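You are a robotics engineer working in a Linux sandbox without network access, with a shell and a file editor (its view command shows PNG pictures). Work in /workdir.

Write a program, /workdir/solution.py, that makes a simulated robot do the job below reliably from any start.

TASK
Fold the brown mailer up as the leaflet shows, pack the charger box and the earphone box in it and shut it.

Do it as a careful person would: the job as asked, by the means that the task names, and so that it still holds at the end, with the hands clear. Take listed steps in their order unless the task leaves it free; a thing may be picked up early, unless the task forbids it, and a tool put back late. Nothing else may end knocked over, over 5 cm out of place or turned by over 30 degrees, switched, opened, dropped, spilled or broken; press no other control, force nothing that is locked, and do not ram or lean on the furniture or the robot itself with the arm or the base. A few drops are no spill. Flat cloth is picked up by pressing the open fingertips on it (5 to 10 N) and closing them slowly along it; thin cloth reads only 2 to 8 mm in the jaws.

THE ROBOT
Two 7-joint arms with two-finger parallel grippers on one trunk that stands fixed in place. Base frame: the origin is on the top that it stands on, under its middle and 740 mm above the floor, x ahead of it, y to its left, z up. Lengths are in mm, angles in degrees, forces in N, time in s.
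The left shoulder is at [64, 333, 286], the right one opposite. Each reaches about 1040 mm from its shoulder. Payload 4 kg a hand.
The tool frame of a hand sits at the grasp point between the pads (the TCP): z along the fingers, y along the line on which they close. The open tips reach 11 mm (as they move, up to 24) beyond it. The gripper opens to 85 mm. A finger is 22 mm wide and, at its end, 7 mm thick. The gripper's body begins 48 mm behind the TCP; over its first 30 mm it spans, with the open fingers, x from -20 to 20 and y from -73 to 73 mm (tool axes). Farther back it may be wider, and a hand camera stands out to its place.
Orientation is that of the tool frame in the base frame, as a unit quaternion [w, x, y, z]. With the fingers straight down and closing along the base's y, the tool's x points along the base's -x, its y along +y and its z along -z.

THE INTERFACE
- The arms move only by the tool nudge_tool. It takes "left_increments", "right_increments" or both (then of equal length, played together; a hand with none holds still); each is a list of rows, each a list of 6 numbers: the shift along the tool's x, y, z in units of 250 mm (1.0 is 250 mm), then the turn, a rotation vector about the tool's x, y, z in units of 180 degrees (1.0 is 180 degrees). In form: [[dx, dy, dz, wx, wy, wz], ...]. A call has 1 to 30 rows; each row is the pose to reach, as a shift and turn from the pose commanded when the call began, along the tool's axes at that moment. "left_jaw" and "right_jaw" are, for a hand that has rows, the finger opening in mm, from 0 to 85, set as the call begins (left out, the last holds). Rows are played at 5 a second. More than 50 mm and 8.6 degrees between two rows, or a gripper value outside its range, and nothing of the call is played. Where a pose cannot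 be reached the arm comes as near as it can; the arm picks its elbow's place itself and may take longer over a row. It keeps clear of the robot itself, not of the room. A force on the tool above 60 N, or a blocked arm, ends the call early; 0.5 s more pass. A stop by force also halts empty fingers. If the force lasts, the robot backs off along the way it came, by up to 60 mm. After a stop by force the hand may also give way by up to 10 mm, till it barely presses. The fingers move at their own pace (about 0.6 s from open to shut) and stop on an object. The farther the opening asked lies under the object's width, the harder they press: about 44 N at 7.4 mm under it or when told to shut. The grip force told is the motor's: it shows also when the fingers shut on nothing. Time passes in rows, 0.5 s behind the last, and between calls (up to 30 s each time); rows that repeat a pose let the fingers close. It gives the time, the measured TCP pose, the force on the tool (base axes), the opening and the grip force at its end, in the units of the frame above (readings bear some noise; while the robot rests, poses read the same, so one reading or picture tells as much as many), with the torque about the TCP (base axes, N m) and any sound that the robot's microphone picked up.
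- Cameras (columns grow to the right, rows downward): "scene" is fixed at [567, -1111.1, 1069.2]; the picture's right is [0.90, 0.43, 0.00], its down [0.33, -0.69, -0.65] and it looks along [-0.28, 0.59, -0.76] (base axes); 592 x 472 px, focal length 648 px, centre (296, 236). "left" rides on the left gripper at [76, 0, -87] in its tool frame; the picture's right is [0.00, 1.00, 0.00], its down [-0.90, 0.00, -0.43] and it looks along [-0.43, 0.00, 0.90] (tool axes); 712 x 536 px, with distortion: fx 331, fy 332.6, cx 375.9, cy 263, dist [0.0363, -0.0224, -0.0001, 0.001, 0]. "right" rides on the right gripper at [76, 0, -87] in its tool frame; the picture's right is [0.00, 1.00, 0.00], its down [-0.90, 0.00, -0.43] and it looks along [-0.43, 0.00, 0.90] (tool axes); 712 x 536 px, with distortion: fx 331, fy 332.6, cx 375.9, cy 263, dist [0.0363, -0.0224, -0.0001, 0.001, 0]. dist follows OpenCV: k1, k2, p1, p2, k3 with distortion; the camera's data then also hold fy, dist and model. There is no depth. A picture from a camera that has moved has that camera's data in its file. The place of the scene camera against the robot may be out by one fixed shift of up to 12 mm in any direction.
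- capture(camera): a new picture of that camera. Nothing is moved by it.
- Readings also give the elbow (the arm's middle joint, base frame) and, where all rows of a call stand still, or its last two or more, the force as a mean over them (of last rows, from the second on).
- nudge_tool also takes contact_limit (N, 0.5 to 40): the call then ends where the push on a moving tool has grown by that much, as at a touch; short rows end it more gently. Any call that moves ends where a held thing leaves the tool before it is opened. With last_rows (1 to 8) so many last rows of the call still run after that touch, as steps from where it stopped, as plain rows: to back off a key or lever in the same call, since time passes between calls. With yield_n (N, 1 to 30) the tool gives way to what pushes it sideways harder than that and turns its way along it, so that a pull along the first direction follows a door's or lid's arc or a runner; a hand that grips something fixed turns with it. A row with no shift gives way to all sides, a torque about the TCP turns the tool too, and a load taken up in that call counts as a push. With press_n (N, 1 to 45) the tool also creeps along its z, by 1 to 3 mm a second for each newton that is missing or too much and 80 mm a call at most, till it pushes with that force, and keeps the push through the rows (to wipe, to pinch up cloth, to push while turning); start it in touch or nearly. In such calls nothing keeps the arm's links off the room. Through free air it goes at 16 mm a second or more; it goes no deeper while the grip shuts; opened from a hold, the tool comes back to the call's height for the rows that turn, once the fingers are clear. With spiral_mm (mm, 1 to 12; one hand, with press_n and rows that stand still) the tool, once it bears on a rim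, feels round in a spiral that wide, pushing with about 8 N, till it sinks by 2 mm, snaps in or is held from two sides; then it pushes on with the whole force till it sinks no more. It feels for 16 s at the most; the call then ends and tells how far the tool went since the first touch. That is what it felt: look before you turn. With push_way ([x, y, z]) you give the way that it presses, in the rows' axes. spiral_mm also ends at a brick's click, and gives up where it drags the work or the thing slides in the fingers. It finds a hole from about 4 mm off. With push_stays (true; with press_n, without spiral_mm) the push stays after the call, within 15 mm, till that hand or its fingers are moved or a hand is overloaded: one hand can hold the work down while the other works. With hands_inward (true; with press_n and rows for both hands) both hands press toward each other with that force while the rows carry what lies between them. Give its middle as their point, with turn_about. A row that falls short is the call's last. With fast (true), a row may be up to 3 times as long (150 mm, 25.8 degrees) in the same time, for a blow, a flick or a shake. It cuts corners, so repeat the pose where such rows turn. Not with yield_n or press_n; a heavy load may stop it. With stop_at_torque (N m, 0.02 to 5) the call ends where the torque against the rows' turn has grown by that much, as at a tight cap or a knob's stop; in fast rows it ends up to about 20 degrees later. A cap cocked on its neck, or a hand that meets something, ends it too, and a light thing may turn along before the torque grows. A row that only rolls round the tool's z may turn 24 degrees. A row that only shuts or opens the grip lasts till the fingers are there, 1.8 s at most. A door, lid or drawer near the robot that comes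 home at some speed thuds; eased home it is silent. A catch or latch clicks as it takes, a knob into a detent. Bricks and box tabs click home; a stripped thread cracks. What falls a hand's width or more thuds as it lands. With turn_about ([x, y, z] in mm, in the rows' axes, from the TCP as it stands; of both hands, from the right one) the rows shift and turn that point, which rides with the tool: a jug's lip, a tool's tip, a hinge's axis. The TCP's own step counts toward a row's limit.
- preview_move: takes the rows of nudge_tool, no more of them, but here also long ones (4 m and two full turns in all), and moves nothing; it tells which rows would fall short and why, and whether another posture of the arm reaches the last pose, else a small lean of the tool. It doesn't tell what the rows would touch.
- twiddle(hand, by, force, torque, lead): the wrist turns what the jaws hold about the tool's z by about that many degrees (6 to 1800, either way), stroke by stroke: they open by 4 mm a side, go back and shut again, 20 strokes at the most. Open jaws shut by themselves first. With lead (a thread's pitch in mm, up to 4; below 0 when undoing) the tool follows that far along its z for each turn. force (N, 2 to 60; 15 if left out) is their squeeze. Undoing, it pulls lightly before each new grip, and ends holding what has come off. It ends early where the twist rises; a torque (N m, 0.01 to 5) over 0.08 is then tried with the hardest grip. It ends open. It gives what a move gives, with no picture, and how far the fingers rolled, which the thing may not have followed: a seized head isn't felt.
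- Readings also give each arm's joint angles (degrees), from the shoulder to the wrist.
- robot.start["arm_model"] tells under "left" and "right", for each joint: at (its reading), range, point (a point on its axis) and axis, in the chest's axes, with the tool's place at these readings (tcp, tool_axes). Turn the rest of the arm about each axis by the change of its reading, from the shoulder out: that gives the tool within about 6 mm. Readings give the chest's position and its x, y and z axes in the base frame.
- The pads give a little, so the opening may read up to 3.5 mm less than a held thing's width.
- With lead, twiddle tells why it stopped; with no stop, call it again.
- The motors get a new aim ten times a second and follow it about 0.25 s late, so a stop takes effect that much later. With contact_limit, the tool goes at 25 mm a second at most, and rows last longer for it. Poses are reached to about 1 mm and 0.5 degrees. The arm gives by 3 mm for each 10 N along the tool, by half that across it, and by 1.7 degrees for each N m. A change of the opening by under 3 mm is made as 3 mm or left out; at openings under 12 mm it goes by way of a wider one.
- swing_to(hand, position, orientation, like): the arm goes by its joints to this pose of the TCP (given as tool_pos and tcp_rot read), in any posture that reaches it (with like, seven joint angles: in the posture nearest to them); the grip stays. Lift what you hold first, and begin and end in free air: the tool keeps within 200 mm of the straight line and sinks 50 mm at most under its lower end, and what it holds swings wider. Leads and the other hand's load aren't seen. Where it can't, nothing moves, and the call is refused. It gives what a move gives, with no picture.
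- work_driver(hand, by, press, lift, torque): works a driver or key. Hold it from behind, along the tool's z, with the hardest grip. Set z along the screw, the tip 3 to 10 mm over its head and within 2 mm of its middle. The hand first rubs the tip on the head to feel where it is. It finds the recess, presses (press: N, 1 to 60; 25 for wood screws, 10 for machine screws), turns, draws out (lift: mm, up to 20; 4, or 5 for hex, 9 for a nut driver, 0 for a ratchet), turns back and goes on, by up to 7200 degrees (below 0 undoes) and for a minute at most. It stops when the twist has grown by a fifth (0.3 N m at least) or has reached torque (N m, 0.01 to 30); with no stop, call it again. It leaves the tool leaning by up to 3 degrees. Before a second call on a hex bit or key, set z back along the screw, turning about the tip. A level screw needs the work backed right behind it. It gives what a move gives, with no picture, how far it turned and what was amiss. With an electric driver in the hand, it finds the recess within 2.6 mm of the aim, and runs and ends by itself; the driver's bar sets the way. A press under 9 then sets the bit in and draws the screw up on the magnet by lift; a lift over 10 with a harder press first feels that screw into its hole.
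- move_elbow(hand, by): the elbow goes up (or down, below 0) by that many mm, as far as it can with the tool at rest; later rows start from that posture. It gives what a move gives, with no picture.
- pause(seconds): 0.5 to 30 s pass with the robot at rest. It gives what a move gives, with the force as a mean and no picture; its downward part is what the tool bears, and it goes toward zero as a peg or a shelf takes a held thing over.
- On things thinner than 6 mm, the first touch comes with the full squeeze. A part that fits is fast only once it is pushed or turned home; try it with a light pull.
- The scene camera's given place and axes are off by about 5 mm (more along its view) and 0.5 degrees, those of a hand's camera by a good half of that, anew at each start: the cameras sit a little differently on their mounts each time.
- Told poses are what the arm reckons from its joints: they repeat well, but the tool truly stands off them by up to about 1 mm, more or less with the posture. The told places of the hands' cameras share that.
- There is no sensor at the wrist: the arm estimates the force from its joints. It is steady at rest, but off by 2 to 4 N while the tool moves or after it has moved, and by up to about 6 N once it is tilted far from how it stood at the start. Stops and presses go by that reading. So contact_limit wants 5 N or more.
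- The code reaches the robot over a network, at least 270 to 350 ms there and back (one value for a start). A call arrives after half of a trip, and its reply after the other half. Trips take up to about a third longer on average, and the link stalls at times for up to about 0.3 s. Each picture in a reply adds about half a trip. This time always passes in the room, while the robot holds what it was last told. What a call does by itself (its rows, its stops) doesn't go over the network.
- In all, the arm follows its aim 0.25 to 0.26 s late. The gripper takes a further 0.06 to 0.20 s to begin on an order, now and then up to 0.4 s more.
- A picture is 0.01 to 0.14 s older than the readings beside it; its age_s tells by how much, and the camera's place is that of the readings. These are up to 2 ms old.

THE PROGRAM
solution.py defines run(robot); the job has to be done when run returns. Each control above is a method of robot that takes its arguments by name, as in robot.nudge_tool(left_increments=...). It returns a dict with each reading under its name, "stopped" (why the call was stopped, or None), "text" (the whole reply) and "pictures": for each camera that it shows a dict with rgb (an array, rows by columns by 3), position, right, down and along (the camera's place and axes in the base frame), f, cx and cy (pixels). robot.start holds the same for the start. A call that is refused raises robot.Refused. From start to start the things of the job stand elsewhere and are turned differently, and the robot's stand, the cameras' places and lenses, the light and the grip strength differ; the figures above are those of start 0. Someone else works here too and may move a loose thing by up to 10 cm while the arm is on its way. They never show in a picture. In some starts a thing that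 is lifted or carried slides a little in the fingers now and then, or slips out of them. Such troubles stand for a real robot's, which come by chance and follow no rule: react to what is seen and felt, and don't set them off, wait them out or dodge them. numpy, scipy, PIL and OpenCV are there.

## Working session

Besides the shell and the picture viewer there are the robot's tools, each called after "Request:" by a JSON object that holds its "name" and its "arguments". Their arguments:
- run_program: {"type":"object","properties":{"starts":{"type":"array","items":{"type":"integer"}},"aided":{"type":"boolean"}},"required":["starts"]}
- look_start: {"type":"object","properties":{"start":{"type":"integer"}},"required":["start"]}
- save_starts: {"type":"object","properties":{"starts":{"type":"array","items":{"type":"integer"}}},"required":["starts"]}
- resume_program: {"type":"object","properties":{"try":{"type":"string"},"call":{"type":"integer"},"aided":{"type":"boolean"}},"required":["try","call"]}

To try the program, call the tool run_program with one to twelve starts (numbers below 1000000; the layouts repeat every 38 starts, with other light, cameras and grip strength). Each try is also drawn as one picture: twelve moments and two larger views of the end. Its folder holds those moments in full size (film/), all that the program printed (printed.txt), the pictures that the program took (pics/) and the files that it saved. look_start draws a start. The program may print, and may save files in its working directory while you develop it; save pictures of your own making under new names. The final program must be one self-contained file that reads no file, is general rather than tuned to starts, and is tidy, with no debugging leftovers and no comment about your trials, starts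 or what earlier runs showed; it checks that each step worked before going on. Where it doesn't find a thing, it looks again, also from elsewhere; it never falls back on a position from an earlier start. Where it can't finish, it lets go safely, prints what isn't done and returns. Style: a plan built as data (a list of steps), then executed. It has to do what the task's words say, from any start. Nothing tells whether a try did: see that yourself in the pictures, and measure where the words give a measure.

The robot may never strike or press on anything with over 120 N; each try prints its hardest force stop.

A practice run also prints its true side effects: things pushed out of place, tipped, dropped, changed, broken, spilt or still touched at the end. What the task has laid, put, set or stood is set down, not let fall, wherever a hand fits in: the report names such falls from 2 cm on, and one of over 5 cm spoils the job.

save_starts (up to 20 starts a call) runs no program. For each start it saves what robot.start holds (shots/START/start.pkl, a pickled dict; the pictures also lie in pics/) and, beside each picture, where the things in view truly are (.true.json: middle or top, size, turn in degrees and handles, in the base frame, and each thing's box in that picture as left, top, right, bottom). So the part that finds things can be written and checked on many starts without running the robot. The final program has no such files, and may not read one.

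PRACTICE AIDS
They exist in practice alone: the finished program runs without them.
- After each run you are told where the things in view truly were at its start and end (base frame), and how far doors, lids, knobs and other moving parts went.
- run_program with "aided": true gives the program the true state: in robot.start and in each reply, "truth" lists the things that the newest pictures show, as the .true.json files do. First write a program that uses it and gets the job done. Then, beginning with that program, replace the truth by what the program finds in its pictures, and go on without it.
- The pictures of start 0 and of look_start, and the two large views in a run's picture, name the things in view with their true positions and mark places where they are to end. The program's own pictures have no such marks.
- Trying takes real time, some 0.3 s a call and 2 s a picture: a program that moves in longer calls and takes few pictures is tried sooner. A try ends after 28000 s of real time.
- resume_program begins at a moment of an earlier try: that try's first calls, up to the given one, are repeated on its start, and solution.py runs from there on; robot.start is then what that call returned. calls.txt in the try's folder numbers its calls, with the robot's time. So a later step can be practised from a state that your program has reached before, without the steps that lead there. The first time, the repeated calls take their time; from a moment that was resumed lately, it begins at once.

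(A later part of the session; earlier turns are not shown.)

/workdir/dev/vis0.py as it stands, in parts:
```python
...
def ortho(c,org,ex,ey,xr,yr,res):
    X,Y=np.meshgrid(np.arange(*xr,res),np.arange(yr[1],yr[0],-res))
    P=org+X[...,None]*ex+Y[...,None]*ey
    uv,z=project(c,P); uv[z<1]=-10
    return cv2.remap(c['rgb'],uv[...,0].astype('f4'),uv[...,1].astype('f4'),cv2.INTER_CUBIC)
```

View /tmp/a.png

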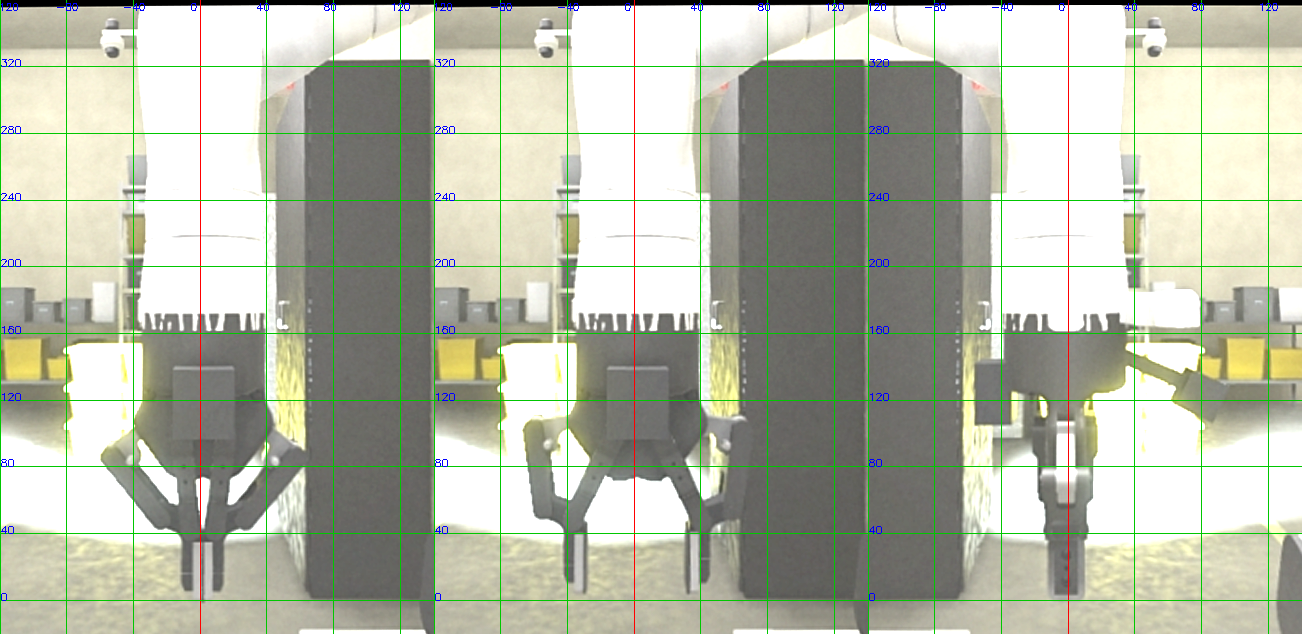

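```bash
cd /workdir; ls; ls dev runs; cat dev/lib0.py; cat dev/vis0.py
```

```text
dev
pics
runs
shots
solution.py
start0
dev:
e1.py
e2.py
e3.py
e4.py
e5.py
e6.py
lay.py
lib0.py
vis0.py

runs:
003_start18
004_start18
005_start18
006_start18
007_start18
008_start18
009_start18
010_start3
011_start3
import numpy as np, cv2, json, pickle, time
from scipy.spatial.transform import Rotation as Rot
np.set_printoptions(precision=1, suppress=True, linewidth=200)
def q2R(q): return Rot.from_quat([q[1],q[2],q[3],q[0]]).as_matrix()
def R2q(R):
    q=Rot.from_matrix(R).as_quat(); return [float(q[3]),float(q[0]),float(q[1]),float(q[2])]
def Rz(a): return Rot.from_euler('z',a,degrees=True).as_matrix()
def Rx(a): return Rot.from_euler('x',a,degrees=True).as_matrix()
def Ry(a): return Rot.from_euler('y',a,degrees=True).as_matrix()
DOWN=np.diag([-1.,1,-1])
class Bot:
    def __init__(s,robot):
        s.r=robot; s.last=robot.start; s.cmd={}
        for h in('left','right'): s.sync(h)
    def meas(s,h): return np.array(s.last[h+'_tool_pos'],float), q2R(s.last[h+'_tcp_rot'])
    def sync(s,h): s.cmd[h]=s.meas(h)
    def go(s,goals,jaw={},step=45,astep=8,**kw):
        paths={}
        for h,w in goals.items():
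            if not isinstance(w,list): w=[w]
            p,R=s.cmd[h]; out=[]
            for p1,R1 in w:
                p1=np.array(p1,float); rv=Rot.from_matrix(R.T@R1).as_rotvec()
                n=max(1,int(np.ceil(max(np.linalg.norm(p1-p)/step,np.degrees(np.linalg.norm(rv))/astep))))
                for k in range(1,n+1): out.append((p+(p1-p)*k/n,R@Rot.from_rotvec(rv*k/n).as_matrix()))
                p,R=p1,R1
            paths[h]=out
        N=max(len(v) for v in paths.values())
        for v in paths.values(): v+= [v[-1]]*(N-len(v))
        for i in range(0,N,20):
            a=dict(kw)
            for h,v in paths.items():
                p0,R0=s.cmd[h]
                a[h+'_increments']=[[float(x) for x in np.r_[R0.T@(p-p0)/250,Rot.from_matrix(R0.T@R).as_rotvec()/np.pi]] for p,R in v[i:i+20]]
                if h in jaw: a[h+'_jaw']=jaw[h]
            s.last=s.r.nudge_tool(**a)
            for h,v in paths.items(): s.cmd[h]=v[i:i+20][-1]
            if s.last['stopped']:
                print('STOP',s.last['stopped'])
                for h in paths: s.sync(h)
                return False
        return True
SH={'right inner wall':'Ri','right wall top':'Rt','right outer wall':'Ro','right front ear':'Rfe','right back ear':'Rbe','right lid wing':'Rw','left inner wall':'Li','left wall top':'Lt','left outer wall':'Lo','left front ear':'Lfe','left back ear':'Lbe','left lid wing':'Lw','front wall':'F','back wall':'B','lid':'Lid','tuck flap':'T'}
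def tstr(r):
    out=[]
    for x in sorted(r.get('truth',[]),key=lambda x:SH.get(x['name'][13:],'')):
        n=x['name']
        if n=='brown mailer': out.append('M%s y%s t%s'%([int(v) for v in x['centre']],x['yaw'],x['tilt']))
        elif n[13:] in SH and abs(x['now'])>=1: out.append('%s=%d'%(SH[n[13:]],x['now']))
    return ' '.join(out)
def frame(r):
    m=[x for x in r['truth'] if x['name']=='brown mailer'][0]
    c=np.array(m['centre'],float); c[2]=0
    return c,Rz(m['yaw'])
TIP=24.
def tool(xdir,lean=0,leandir=None):
    """tool straight down with its x along the heading xdir; its body leans by lean toward the heading leandir"""
    R=Rz(xdir+180)@DOWN
    if lean: R=Rot.from_rotvec(np.radians(lean)*(Rz(leandir)@[0,1,0])).as_matrix()@R
    return R
import numpy as np, cv2, json
def loadpic(path):
    d=json.load(open(path[:-4]+'.json')); d={k:(np.array(v) if isinstance(v,list) else v) for k,v in d.items()}
    d['rgb']=cv2.imread(path)[:,:,::-1].copy(); return d
def project(c,P):
    d=P-c['position']; z=d@c['along']; x=d@c['right']/z; y=d@c['down']/z
    if 'dist' in c:
        k1,k2,p1,p2,k3=c['dist']; r2=np.minimum(x*x+y*y,2.2); g=1+k1*r2+k2*r2*r2+k3*r2**3
        x,y=x*g+2*p1*x*y+p2*(r2+2*x*x), y*g+p1*(r2+2*y*y)+2*p2*x*y
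    return np.stack([c['cx']+c['f']*x,c['cy']+c.get('fy',c['f'])*y],-1),z
def ortho(c,org,ex,ey,xr,yr,res):
    X,Y=np.meshgrid(np.arange(*xr,res),np.arange(yr[1],yr[0],-res))
    P=org+X[...,None]*ex+Y[...,None]*ey
    uv,z=project(c,P); uv[z<1]=-10
    return cv2.remap(c['rgb'],uv[...,0].astype('f4'),uv[...,1].astype('f4'),cv2.INTER_CUBIC)
```

View /workdir/start0/pics/000_scene.png

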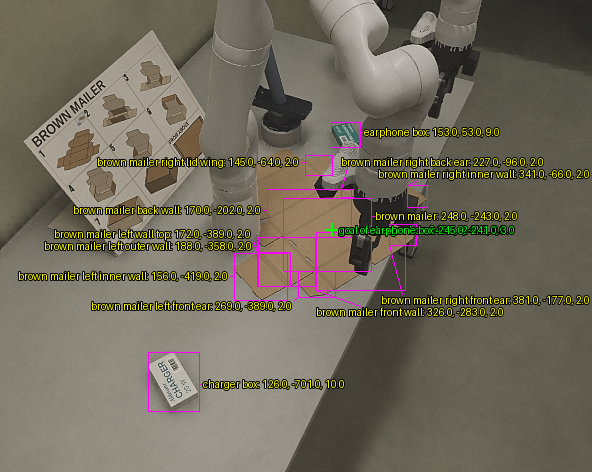

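```bash
cd /workdir; cat dev/e5.py; ls runs/*/ | head -80; ls pics | head; cat shots/18/pics/*scene*.true.json | head -c 5000
```

```text
def run(robot):
    b=Bot(robot); c=np.array([298.6,-380.2,0]); yaw=-67.7; M=Rz(yaw)
    tip=[0,0,TIP]
    def P(u,v,z,R): return (c+M@[u,v,z]-R@np.array(tip),R)
    def log(t,h='right'):
        p,R=b.meas(h); print(t,(p+R@tip),'F',M.T@b.last[h+'_contact_force'],tstr(b.last),b.last.get('sound',''))
    RR=tool(yaw)
    for jaw,tz,z in ((0,24,1.5),(0,24,-3),(80,12,1),(80,12,-3),(40,21,0)):
        tip[2]=tz
        b.go({'right':[P(0,60,60,RR),P(0,60,15,RR)]},jaw={'right':jaw})
        b.go({'right':P(0,60,z,RR)},step=4); log('jaw%d'%jaw)
        b.go({'right':P(40,60,z,RR)},step=5); log(' slow')
        b.go({'right':P(0,60,z,RR)},step=20); log(' fast')
        if jaw:
            b.go({'right':P(0,60,z,Rz(-20)@RR)},astep=3); log(' turn')
            b.go({'right':P(0,60,z,RR)},astep=3); log(' turn')
        b.go({'right':[P(0,60,30,RR)]})
runs/003_start18/:
calls.txt
film
film.png
pics
printed.txt
solution.py

runs/004_start18/:
calls.txt
film
film.png
pics
printed.txt
solution.py

runs/005_start18/:
calls.txt
film
film.png
pics
printed.txt
solution.py

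runs/006_start18/:
calls.txt
film
film.png
pics
printed.txt
solution.py

runs/007_start18/:
calls.txt
film
film.png
pics
printed.txt
solution.py

runs/008_start18/:
calls.txt
film
film.png
pics
printed.txt
solution.py

runs/009_start18/:
calls.txt
film
film.png
pics
printed.txt
solution.py

runs/010_start3/:
calls.txt
film
film.png
g.pkl
pics
printed.txt
solution.py

runs/011_start3/:
calls.txt
film
film.png
g.pkl
pics
printed.txt
solution.py
{"time_s": 0.0, "things": [{"name": "brown mailer", "centre": [299.0, -380.0, 2.0], "size": [196.0, 113.0, 3.0], "yaw": -68.0, "tilt": 0, "foot_top_z": [0.0, 3.0], "box": [251, 275, 346, 368]}, {"name": "charger box", "centre": [95.0, -81.0, 10.0], "size": [98.0, 52.0, 20.0], "yaw": -129.0, "tilt": 0, "foot_top_z": [0.0, 20.0], "box": [203, 189, 258, 221]}, {"name": "brown mailer inside", "top": [302.0, -379.0, 3.0], "size": [152.0, 86.0], "yaw": -68.0}, {"name": "earphone box", "centre": [552.0, -504.0, 9.0], "size": [78.0, 50.0, 18.0], "yaw": 109.0, "tilt": 0, "foot_top_z": [0.0, 18.0], "box": [437, 375, 499, 436]}, {"name": "mailer leaflet", "centre": [519.0, -75.0, 133.0], "size": [420.0, 193.0, 265.0], "yaw": -39.0, "tilt": 0, "foot_top_z": [0.0, 265.0], "box": [334, 83, 592, 307]}, {"name": "brown mailer right inner wall", "centre": [374.0, -565.0, 2.0], "handles": [[383.0, -586.0, 2.0]], "moves": "turns", "axis": [-0.93, -0.38, 0.0], "pivot": [362.0, -536.0, 2.0], "now": -0.0, "shut_open": [90.0, 0.0], "box": [274, 396, 366, 448]}, {"name": "brown mailer right wall top", "centre": [361.0, -533.0, 2.0], "moves": "turns", "axis": [-0.93, -0.38, 0.0], "pivot": [360.0, -530.0, 2.0], "now": -0.0, "shut_open": [90.0, 0.0], "box": [273, 392, 356, 407]}, {"name": "brown mailer right outer wall", "centre": [348.0, -501.0, 2.0], "moves":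 "turns", "axis": [-0.93, -0.38, 0.0], "pivot": [336.0, -471.0, 2.0], "now": 0.0, "shut_open": [90.0, 0.0], "box": [265, 358, 358, 404]}, {"name": "brown mailer right back ear", "centre": [424.0, -458.0, 2.0], "handles": [[428.0, -478.0, 2.0]], "moves": "turns", "axis": [-0.93, -0.38, 0.0], "pivot": [417.0, -434.0, 2.0], "now": -0.0, "shut_open": [90.0, 0.0], "box": [347, 351, 391, 384]}, {"name": "brown mailer right lid wing", "centre": [502.0, -416.0, 2.0], "handles": [[521.0, -433.0, 2.0]], "moves": "turns", "axis": [-0.93, -0.38, 0.0], "pivot": [491.0, -395.0, 2.0], "now": 0.0, "shut_open": [90.0, 0.0], "box": [388, 339, 457, 371]}, {"name": "brown mailer right front ear", "centre": [264.0, -524.0, 2.0], "handles": [[275.0, -541.0, 2.0]], "moves": "turns", "axis": [-0.93, -0.38, 0.0], "pivot": [253.0, -502.0, 2.0], "now": 0.0, "shut_open": [90.0, 0.0], "box": [221, 366, 267, 400]}, {"name": "brown mailer left lid wing", "centre": [418.0, -212.0, 2.0], "handles": [[420.0, -187.0, 2.0]], "moves": "turns", "axis": [0.93, 0.38, 0.0], "pivot": [425.0, -234.0, 2.0], "now": 0.0, "shut_open": [90.0, 0.0], "box": [357, 255, 414, 275]}, {"name": "brown mailer left back ear", "centre": [333.0, -237.0, 2.0], "handles": [[322.0, -220.0, 2.0]], "moves": "turns", "axis": [0.93, 0.38, 0.0], "pivot": [345.0, -259.0, 2.0], "now": 0.0, "shut_open": [90.0, 0.0], "box": [315, 256, 354, 276]}, {"name": "brown mailer back wall", "centre": [380.0, -347.0, 2.0], "moves": "turns", "axis": [0.38, -0.93, 0.0], "pivot": [351.0, -359.0, 2.0], "now": -0.0, "shut_open": [90.0, 0.0], "box": [319, 273, 388, 357]}, {"name": "brown mailer tuck flap", "centre": [536.0, -283.0, 2.0], "handles": [[555.0, -275.0, 2.0]], "moves": "turns", "axis": [0.38, -0.93, 0.0], "pivot": [510.0, -293.0, 2.0], "now": -0.0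, "shut_open": [90.0, 0.0], "box": [420, 269, 489, 337]}, {"name": "brown mailer lid", "centre": [460.0, -314.0, 2.0], "moves": "turns", "axis": [0.38, -0.93, 0.0], "pivot": [409.0, -335.0, 2.0], "now": -0.0, "shut_open": [90.0, 0.0], "box": [356, 269, 459, 348]}]}
```

```bash
cd /workdir; cat dev/lay.py; cat dev/e4.py; python3 -c "
import pickle
d=pickle.load(open('shots/18/start.pkl','rb'))
for k,v in d.items():
    if k not in('pictures','text'): print(k,v)
print(d['text'])
for k,v in d['pictures'].items(): print(k,{a:b for a,b in v.items() if a!='rgb'})
"
```

```text
import sys; sys.path.insert(0,'dev')
from vis0 import *
import pickle
T=[]
for s in range(38):
    d=pickle.load(open(f'shots/{s}/start.pkl','rb'))
    res=6.
    im=ortho(d['pictures']['scene'],np.zeros(3),np.array([0,-1.,0]),np.array([1.,0,0]),(-900,900),(-500,850),res)
    for h in('left','right'):
        i2=ortho(d['pictures'][h],np.zeros(3),np.array([0,-1.,0]),np.array([1.,0,0]),(-900,900),(-500,850),res)
        m=im.sum(2)==0; im[m]=i2[m]
    im=cv2.convertScaleAbs(im[:,:,::-1],alpha=1.4)
    px=lambda x,y:(int((900-y)/res),int((850-x)/res))
    for x,y in((60,330),(60,-330),(0,0)): cv2.circle(im,px(x,y),8,(0,0,255),1)
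    for x in (200,400): cv2.line(im,px(x,30),px(x,-30),(255,0,0))
    cv2.putText(im,str(s),(3,15),0,.55,(0,255,255),2); T.append(im)
T+=[T[0]*0]*4
cv2.imwrite('/tmp/a.png',np.vstack([np.hstack(T[i*6:i*6+6]) for i in range(7)]))
def run(robot):
    b=Bot(robot); c=np.array([298.6,-380.2,0]); yaw=-67.7; M=Rz(yaw)
    def P(u,v,z,R,tip=(0,0,TIP)): return (c+M@[u,v,z]-R@np.array(tip),R)
    def log(t,h='right',tip=(0,0,TIP)):
        p,R=b.meas(h); print(t,'F',M.T@b.last[h+'_contact_force'],tstr(b.last),b.last.get('sound',''))
    RL=tool(yaw+180,20,yaw+180)
    RR=tool(yaw)
    V=82
    b.go({'left':[(b.cmd['left'][0]+[-150,0,0],b.cmd['left'][1]),P(-40,70,200,RL),P(-40,70,15,RL),P(-40,70,10,RL)],'right':[P(165,V,150,RR),P(165,V,15,RR)]},jaw={'left':0,'right':0})
    b.go({'left':P(-40,70,-1,RL)},step=3)
    robot.capture(camera='scene')
    b.go({'right':P(165,V,0.3,RR)},step=5)
    b.go({'right':P(153,V,0.3,RR)},step=3)
    def arc(a,L=50):
        t=np.radians(a); r=np.interp(a,[0,45,90,180],[L-3,L-3,L-14,L-10])
        return P(95+11+r*np.cos(t)+1.5*np.sin(t),V,max(.3,r*np.sin(t)-1.5*min(0,np.cos(t))*2),RR)
    b.go({'right':[arc(a) for a in range(5,171,5)]}); log('170')
    b.last=robot.pause(seconds=5)
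    b.go({'right':[arc(a) for a in range(170,89,-10)]+[P(135,V,40,RR),P(135,V,70,RR)]}); log('rel')
    def rev(a,r=38):
        t=np.radians(a)
        return P(95-11+r*np.cos(t)-1.5*np.sin(t),V,1.5+r*np.sin(t)+1.5*np.cos(t),RR)
    for A,w in ((40,0),(0,0),(0,10)):
        b.go({'right':[P(60,V,70,RR),P(60,V,38,RR)]+[rev(a) for a in range(90,A-1,-10)]}); log('rev%d'%A)
        if w: b.last=robot.pause(seconds=w)
        b.go({'right':[rev(a) for a in range(A,91,10)]+[P(60,V,38,RR),P(60,V,70,RR)]}); log('  rel')
    b.go({'right':P(200,V,200,RR)})
    b.go({'left':P(-40,70,5,RL)},step=3); log('L','left')
    for k in range(1,7):
        b.go({'left':P(-40-10*k,70-35*k,5,RL)},step=8); log('drag%d'%k,'left')
    robot.capture(camera='scene')
stopped None
time_s 0.0
left_tool_pos [454.0, -74.7, 342.3]
left_tcp_rot [0.001, 0.0, 1.0, -0.001]
left_contact_force [0.0, 0.0, 0.0]
left_torque [0.0, 0.0, 0.0]
left_finger_gap 85.3
left_grasp_force 0.2
left_joint angles [33.3, 39.8, -32.0, 47.4, 20.1, 96.9, 123.5]
left_elbow [286.2, 189.0, 611.0]
right_tool_pos [445.5, -597.7, 313.2]
right_tcp_rot [0.0, 0.001, 1.0, -0.001]
right_contact_force [0.0, 0.0, 0.0]
right_torque [0.0, 0.0, 0.0]
right_finger_gap 85.3
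right_grasp_force 0.1
right_joint angles [-15.8, 23.3, 29.5, 78.2, -11.2, 81.4, -135.1]
right_elbow [221.1, -382.0, 671.1]
chest position [-0.0, -0.1, 285.8]
chest axes [[1.0, -0.0002, 0.0], [0.0002, 1.0, 0.0], [0.0, 0.0, 1.0]]
arm_model {'left': {'at': [33.3, 39.76, -32.03, 47.35, 20.06, 96.87, 123.53], 'range': [[-175.0, 175.0], [-126.0, 126.0], [-175.0, 175.0], [2.0, 145.0], [-175.0, 175.0], [-117.0, 117.0], [-175.0, 175.0]], 'point': [[60.0, 330.0, -128.3], [63.0, 334.5, 0.0], [178.9, 266.0, 161.8], [286.2, 189.0, 325.7], [395.4, 13.5, 353.2], [453.4, -74.2, 366.2], [453.7, -74.5, 198.7]], 'axis': [[0.0, 0.0, -1.0], [0.549, 0.8358, 0.0], [0.5346, -0.3511, 0.7687], [0.8062, 0.4847, -0.3392], [0.5486, -0.8271, 0.122], [0.8332, 0.5529, 0.0014], [0.0025, -0.0012, -1.0]], 'slides': [False, False, False, False, False, False, False], 'tcp': [454.0, -74.7, 56.7], 'tool_axes': [[-1.0, -0.0007, -0.0025], [-0.0007, 1.0, -0.0012], [0.0025, -0.0012, -1.0]]}, 'right': {'at': [-15.82, 23.3, 29.45, 78.18, -11.23, 81.38, -135.11], 'range': [[-175.0, 175.0], [-126.0, 126.0], [-175.0, 175.0], [2.0, 145.0], [-175.0, 175.0], [-117.0, 117.0], [-175.0, 175.0]], 'point': [[60.0, -330.0, -128.3], [58.5, -335.2, 0.0], [136.9, -364.0, 193.3], [221.2, -382.1, 385.2], [371.4, -523.2, 352.9], [445.6, -597.0, 337.1], [445.6, -597.2, 169.7]], 'axis': [[0.0, 0.0, 1.0], [0.2726, 0.9621, 0.0], [-0.3806, 0.1078, -0.9184], [0.6719, 0.7147, -0.1945], [-0.6999, 0.6985, 0.1491], [0.7062, 0.708, -0.002], [0.0008, 0.002, 1.0]], 'slides': [False, False, False, False, False, False, False], 'tcp': [445.5, -597.5, 27.6], 'tool_axes': [[-1.0, 0.0007, 0.0008], [0.0007, 1.0, -0.002], [-0.0008, -0.002, -1.0]]}}
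time_s: 0.0
left_tool_pos: [454.0, -74.7, 342.3]
left_tcp_rot: [0.001, 0.0, 1.0, -0.001]
left_contact_force: [0.0, 0.0, 0.0]
left_torque: [0.0, 0.0, 0.0]
left_finger_gap: 85.3
left_grasp_force: 0.2
left_joint angles: [33.3, 39.8, -32.0, 47.4, 20.1, 96.9, 123.5]
left_elbow: [286.2, 189.0, 611.0]
right_tool_pos: [445.5, -597.7, 313.2]
right_tcp_rot: [0.0, 0.001, 1.0, -0.001]
right_contact_force: [0.0, 0.0, 0.0]
right_torque: [0.0, 0.0, 0.0]
right_finger_gap: 85.3
right_grasp_force: 0.1
right_joint angles: [-15.8, 23.3, 29.5, 78.2, -11.2, 81.4, -135.1]
right_elbow: [221.1, -382.0, 671.1]
chest position: [-0.0, -0.1, 285.8]
chest axes: [[1.0, -0.0002, 0.0], [0.0002, 1.0, 0.0], [0.0, 0.0, 1.0]]
scene {'position': array([  460.3, -1038.8,   566.1]), 'right': array([0.9734, 0.229 , 0.    ]), 'down': array([ 0.1229, -0.5226, -0.8437]), 'along': array([-0.1932,  0.8213, -0.5369]), 'f': 568.1, 'cx': 296.0, 'cy': 236.0, 'age_s': 0.086}
right {'position': array([ 369.4, -597.5,  400.5]), 'right': array([-4.0e-04,  1.0e+00, -2.6e-03]), 'down': array([0.9033, 0.0014, 0.4291]), 'along': array([ 0.4291, -0.0021, -0.9033]), 'f': 331.0, 'cx': 375.9, 'cy': 263.0, 'fy': 332.6, 'dist': array([ 0.0363, -0.0224, -0.0001,  0.001 ,  0.    ]), 'model': 'radial', 'age_s': 0.102}
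left {'position': array([377.1, -74.1, 429.1]), 'right': array([-0.0019,  1.    , -0.0014]), 'down': array([0.9019, 0.0023, 0.4319]), 'along': array([ 4.319e-01, -4.000e-04, -9.019e-01]), 'f': 331.0, 'cx': 375.9, 'cy': 263.0, 'fy': 332.6, 'dist': array([ 0.0363, -0.0224, -0.0001,  0.001 ,  0.    ]), 'model': 'radial', 'age_s': 0.115}
```

```bash
cd /workdir; cat > /tmp/v.py <<'E'
import sys; sys.path.insert(0,'dev')
from vis0 import *
import pickle
T=[]
for s in (18,35,22,24):
    d=pickle.load(open(f'shots/{s}/start.pkl','rb'))
    T.append(d['pictures']['scene']['rgb'][:,:,::-1])
cv2.imwrite('/tmp/a.png',np.vstack([np.hstack(T[:2]),np.hstack(T[2:])]))
E
python3 /tmp/v.py; ls runs/003_start18/pics runs/004_start18/pics
```

```text
runs/003_start18/pics:
000_left.json
000_left.png
000_right.json
000_right.png
000_scene.json
000_scene.png
002_right.json
002_right.png
005_right.json
005_right.png
007_right.json
007_right.png
009_right.json
009_right.png

runs/004_start18/pics:
000_left.json
000_left.png
000_right.json
000_right.png
000_scene.json
000_scene.png
022_scene.json
022_scene.png
030_scene.json
030_scene.png
```

View /tmp/a.png

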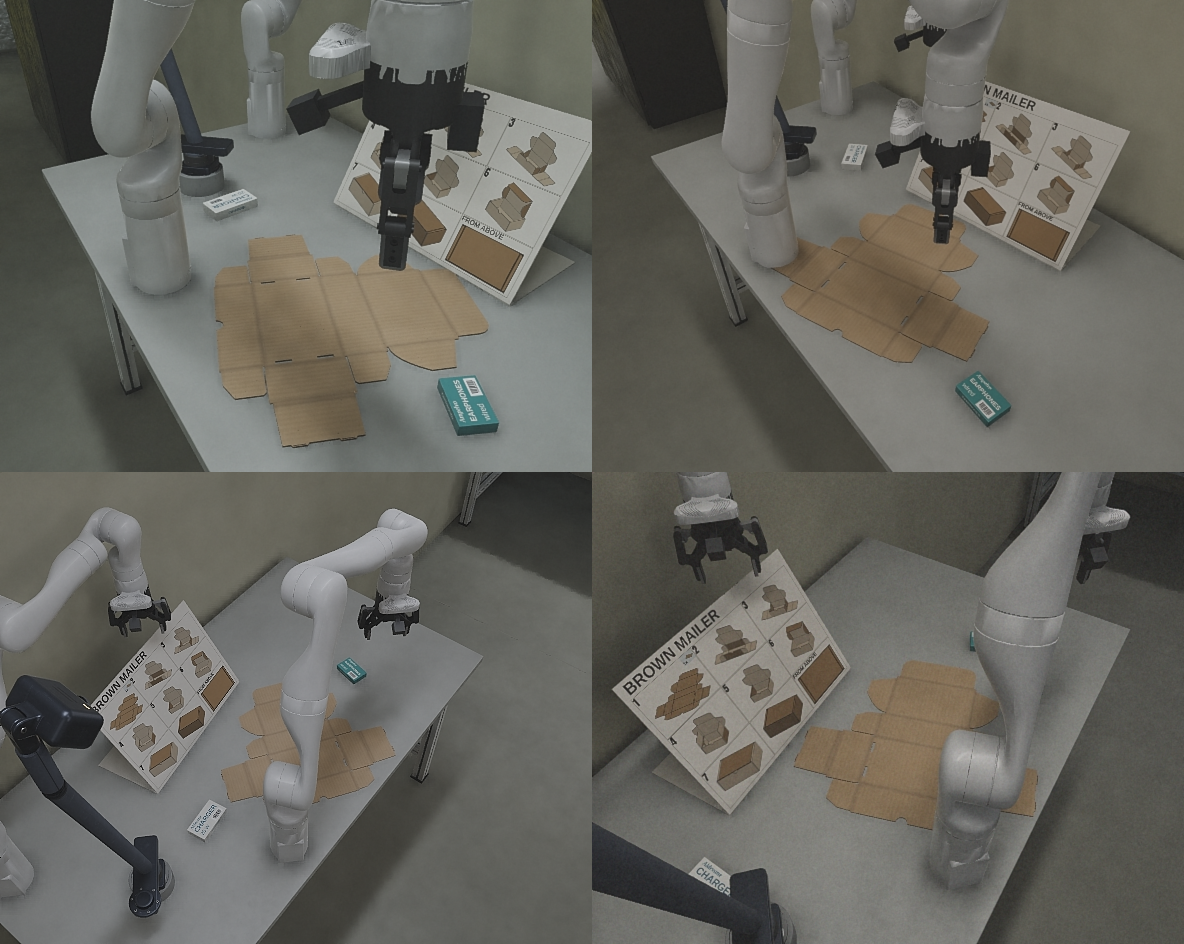

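```bash
cd /workdir; python3 -c "
import cv2,numpy as np
T=[cv2.imread(f'runs/003_start18/pics/00{k}_right.png') for k in (2,5,7,9)]
cv2.imwrite('/tmp/a.png',np.vstack([np.hstack(T[:2]),np.hstack(T[2:])]))"
```

```text
(no output)
```

View /tmp/a.png

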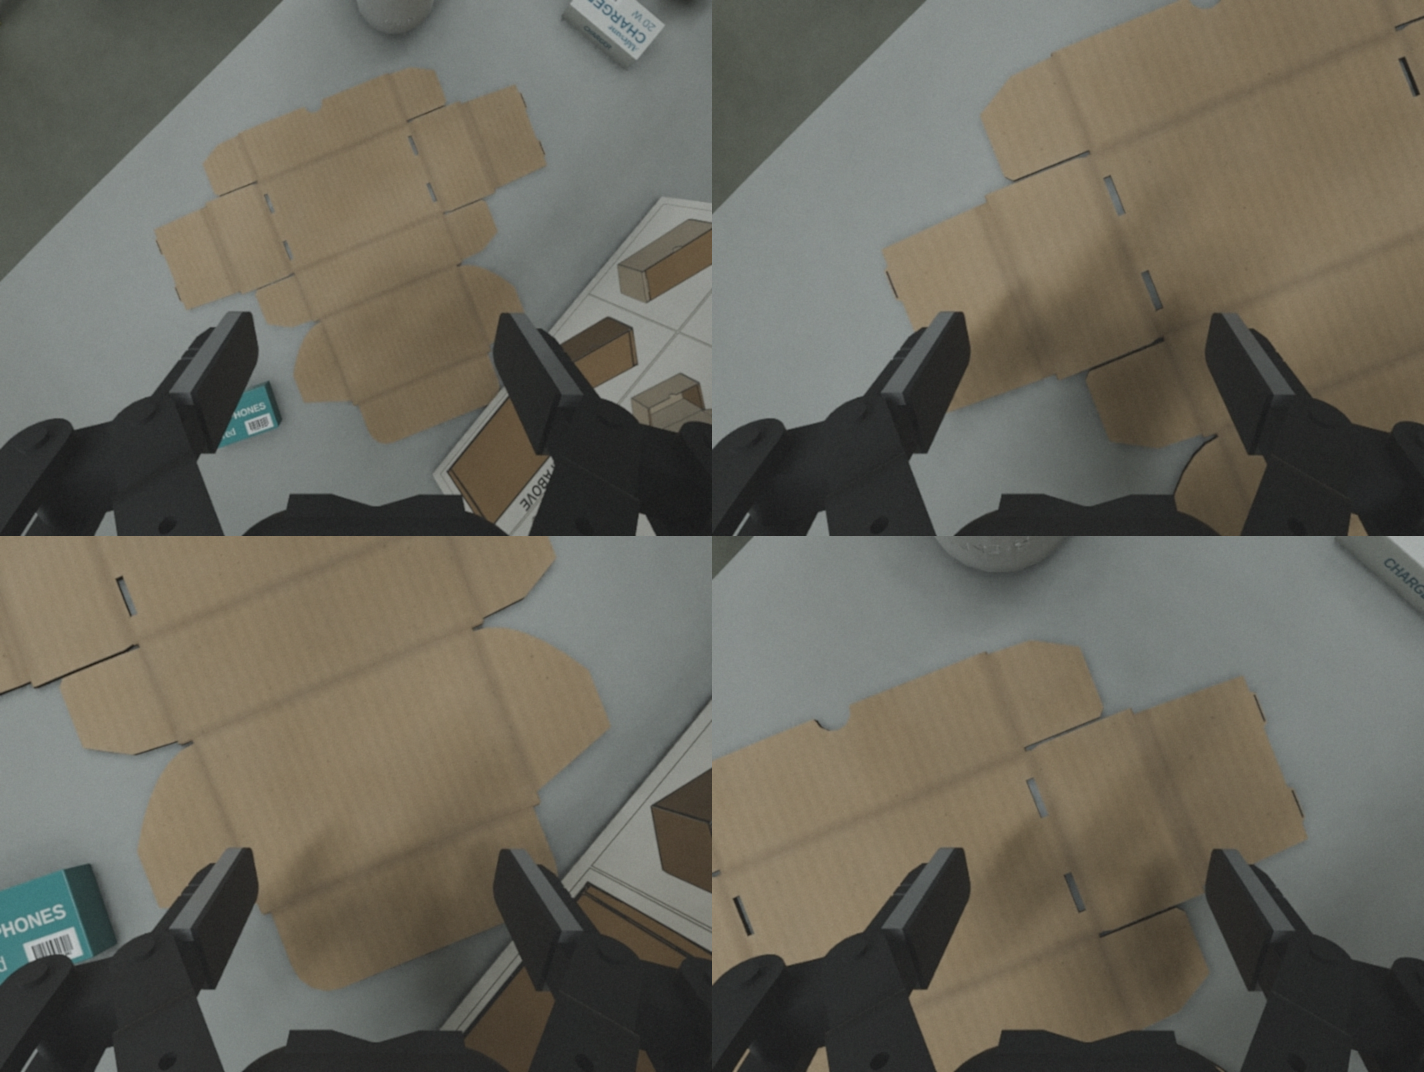

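```bash
cd /workdir; cat > dev/lay2.py <<'E'
import sys; sys.path.insert(0,'dev')
from vis0 import *
import pickle,glob
def truth(s):
    o={}
    for f in glob.glob(f'shots/{s}/pics/*.true.json'):
        for t in json.load(open(f))['things']: o[t['name']]=t
    return o
H=[(0,-119),(123,-117),(145,-102),(145,-59),(161,-57),(232,-52),(232,52),(161,57),(145,59),(145,102),(123,117),(87,119),(117,136),(143,171),(143,203),(87,222),(84,285),(0,285)]
OUT=np.array(H+[(-a,b) for a,b in H[::-1]],float)
def R2(a): a=np.radians(a); return np.array([[np.cos(a),-np.sin(a)],[np.sin(a),np.cos(a)]])
if __name__=='__main__':
  T=[]
  for s in range(38):
    d=pickle.load(open(f'shots/{s}/start.pkl','rb'))
    res=5.5
    im=ortho(d['pictures']['scene'],np.zeros(3),np.array([0,-1.,0]),np.array([1.,0,0]),(-800,800),(-400,800),res)
    im=cv2.convertScaleAbs(im[:,:,::-1],alpha=1.3)
    px=lambda x,y:(int((800-y)/res),int((800-x)/res))
    for x,y in((60,330),(60,-330),(0,0)): cv2.circle(im,px(x,y),8,(0,0,255),1)
    for x in (200,400): cv2.line(im,px(x,30),px(x,-30),(255,0,0))
    t=truth(s)
    for n,col in(('brown mailer',(0,255,255)),('charger box',(255,0,255)),('earphone box',(255,0,255)),('mailer leaflet',(0,255,0))):
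        if n not in t: print(s,'no',n); continue
        o=t[n]; P=OUT if n=='brown mailer' else np.array([(-1,-1),(1,-1),(1,1),(-1,1)])*np.array(o['size'][:2])/2
        P=P@R2(o['yaw']).T+o['centre'][:2]
        cv2.polylines(im,[np.array([px(*p) for p in P])],True,col)
    cv2.putText(im,str(s),(3,15),0,.55,(0,255,255),2); T.append(im)
    print(s,*['%s %d,%d,%d'%(n[:4],*t[n]['centre'][:2],t[n]['yaw']) for n in('brown mailer','mailer leaflet','charger box','earphone box') if n in t])
  T+=[T[0]*0]*4
  cv2.imwrite('/tmp/a.png',np.vstack([np.hstack(T[i*6:i*6+6]) for i in range(7)]))
E
python3 dev/lay2.py
```

```text
0 no mailer leaflet
0 brow 248,-243,62 char 126,-701,148 earp 153,53,-46
1 no mailer leaflet
1 brow 203,-221,78 char 240,-520,161 earp 157,249,-140
2 brow 239,397,-151 mail 406,46,-153 char 516,734,68 earp 0,170,25
3 no mailer leaflet
3 brow 170,25,84 char 252,-360,64 earp 179,335,-36
4 no mailer leaflet
4 brow 231,289,59 char 160,-120,135 earp 89,605,-93
5 no mailer leaflet
5 brow 166,-28,92 char 210,-335,-141 earp 13,224,-137
6 no mailer leaflet
6 brow 224,64,57 char 18,-229,14 earp 182,334,122
7 brow 230,-406,-54 mail 585,-152,-48 char 96,-102,64 earp 603,-584,-9
8 no mailer leaflet
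8 brow 218,257,77 char 84,-109,-104 earp 78,663,-134
9 no mailer leaflet
9 brow 192,-82,120 char 251,-406,-174 earp 161,254,-9
10 brow 255,-416,-65 mail 565,-147,-41 char 160,-51,81 earp 495,-569,-77
11 no mailer leaflet
11 brow 257,-313,114 char 147,-620,-44 earp 42,-165,-103
12 no mailer leaflet
12 brow 231,245,55 char 119,-56,114 earp 73,760,-111
13 brow 143,152,-104 mail 547,234,-89 char 61,560,131 earp 293,-124,126
14 no mailer leaflet
14 brow 269,-85,72 char 275,-467,-6 earp 16,157,177
15 brow 285,-453,-35 mail 493,-23,-47 char 106,-71,-130 earp 568,-608,161
16 brow 214,439,-150 mail 439,54,-137 char 653,528,-166 earp 126,80,-104
17 no mailer leaflet
17 brow 188,-275,85 char 268,-619,10 earp 112,135,92
18 brow 299,-380,-68 mail 519,-75,-39 char 95,-81,-129 earp 552,-504,109
19 no mailer leaflet
19 brow 202,-252,87 char 230,-580,-72 earp 32,127,170
20 no mailer leaflet
20 brow 191,-137,112 char 234,-559,132 earp 72,166,-34
21 brow 74,-163,-86 mail 544,-139,-84 char 278,199,132 earp 392,-468,142
22 brow 286,-411,-79 mail 470,-50,-34 char 145,-134,-37 earp 582,-580,-149
23 brow 110,-161,-106 mail 517,-159,-102 char 146,201,133 earp 5,-448,-59
24 brow 256,-310,-117 mail 455,-26,-42 char 102,70,-137 earp 551,-562,72
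25 no mailer leaflet
25 brow 168,194,88 char 17,-159,-29 earp 184,546,113
26 no mailer leaflet
26 brow 244,-176,60 char 295,-483,-36 earp 129,209,-77
27 brow 251,-406,-8 mail 571,-150,-44 char 119,-106,-69 earp 576,-573,38
28 brow 252,456,-158 mail 462,71,-144 char 513,698,25 earp 99,165,-177
29 brow 225,-241,53 mail 566,-86,-91 char 16,129,-28 earp 212,-519,-175
30 no mailer leaflet
30 brow 218,-23,101 char 233,-390,-38 earp 69,160,177
31 no mailer leaflet
31 brow 259,207,101 char 84,-185,-50 earp 236,593,-47
32 no mailer leaflet
32 brow 171,32,50 char 197,-376,-17 earp 171,351,6
33 no mailer leaflet
33 brow 217,165,112 char 16,-195,-147 earp 14,470,-54
34 brow 248,461,-120 mail 552,185,-126 char 478,658,-165 earp 66,137,-159
35 brow 279,-416,-24 mail 540,-115,-35 char 164,47,-91 earp 494,-627,-48
36 no earphone box
36 no mailer leaflet
36 brow 258,-216,59 char 233,-515,-52
37 no mailer leaflet
37 brow 180,-119,77 char 206,-641,-19 earp 139,223,-12
```

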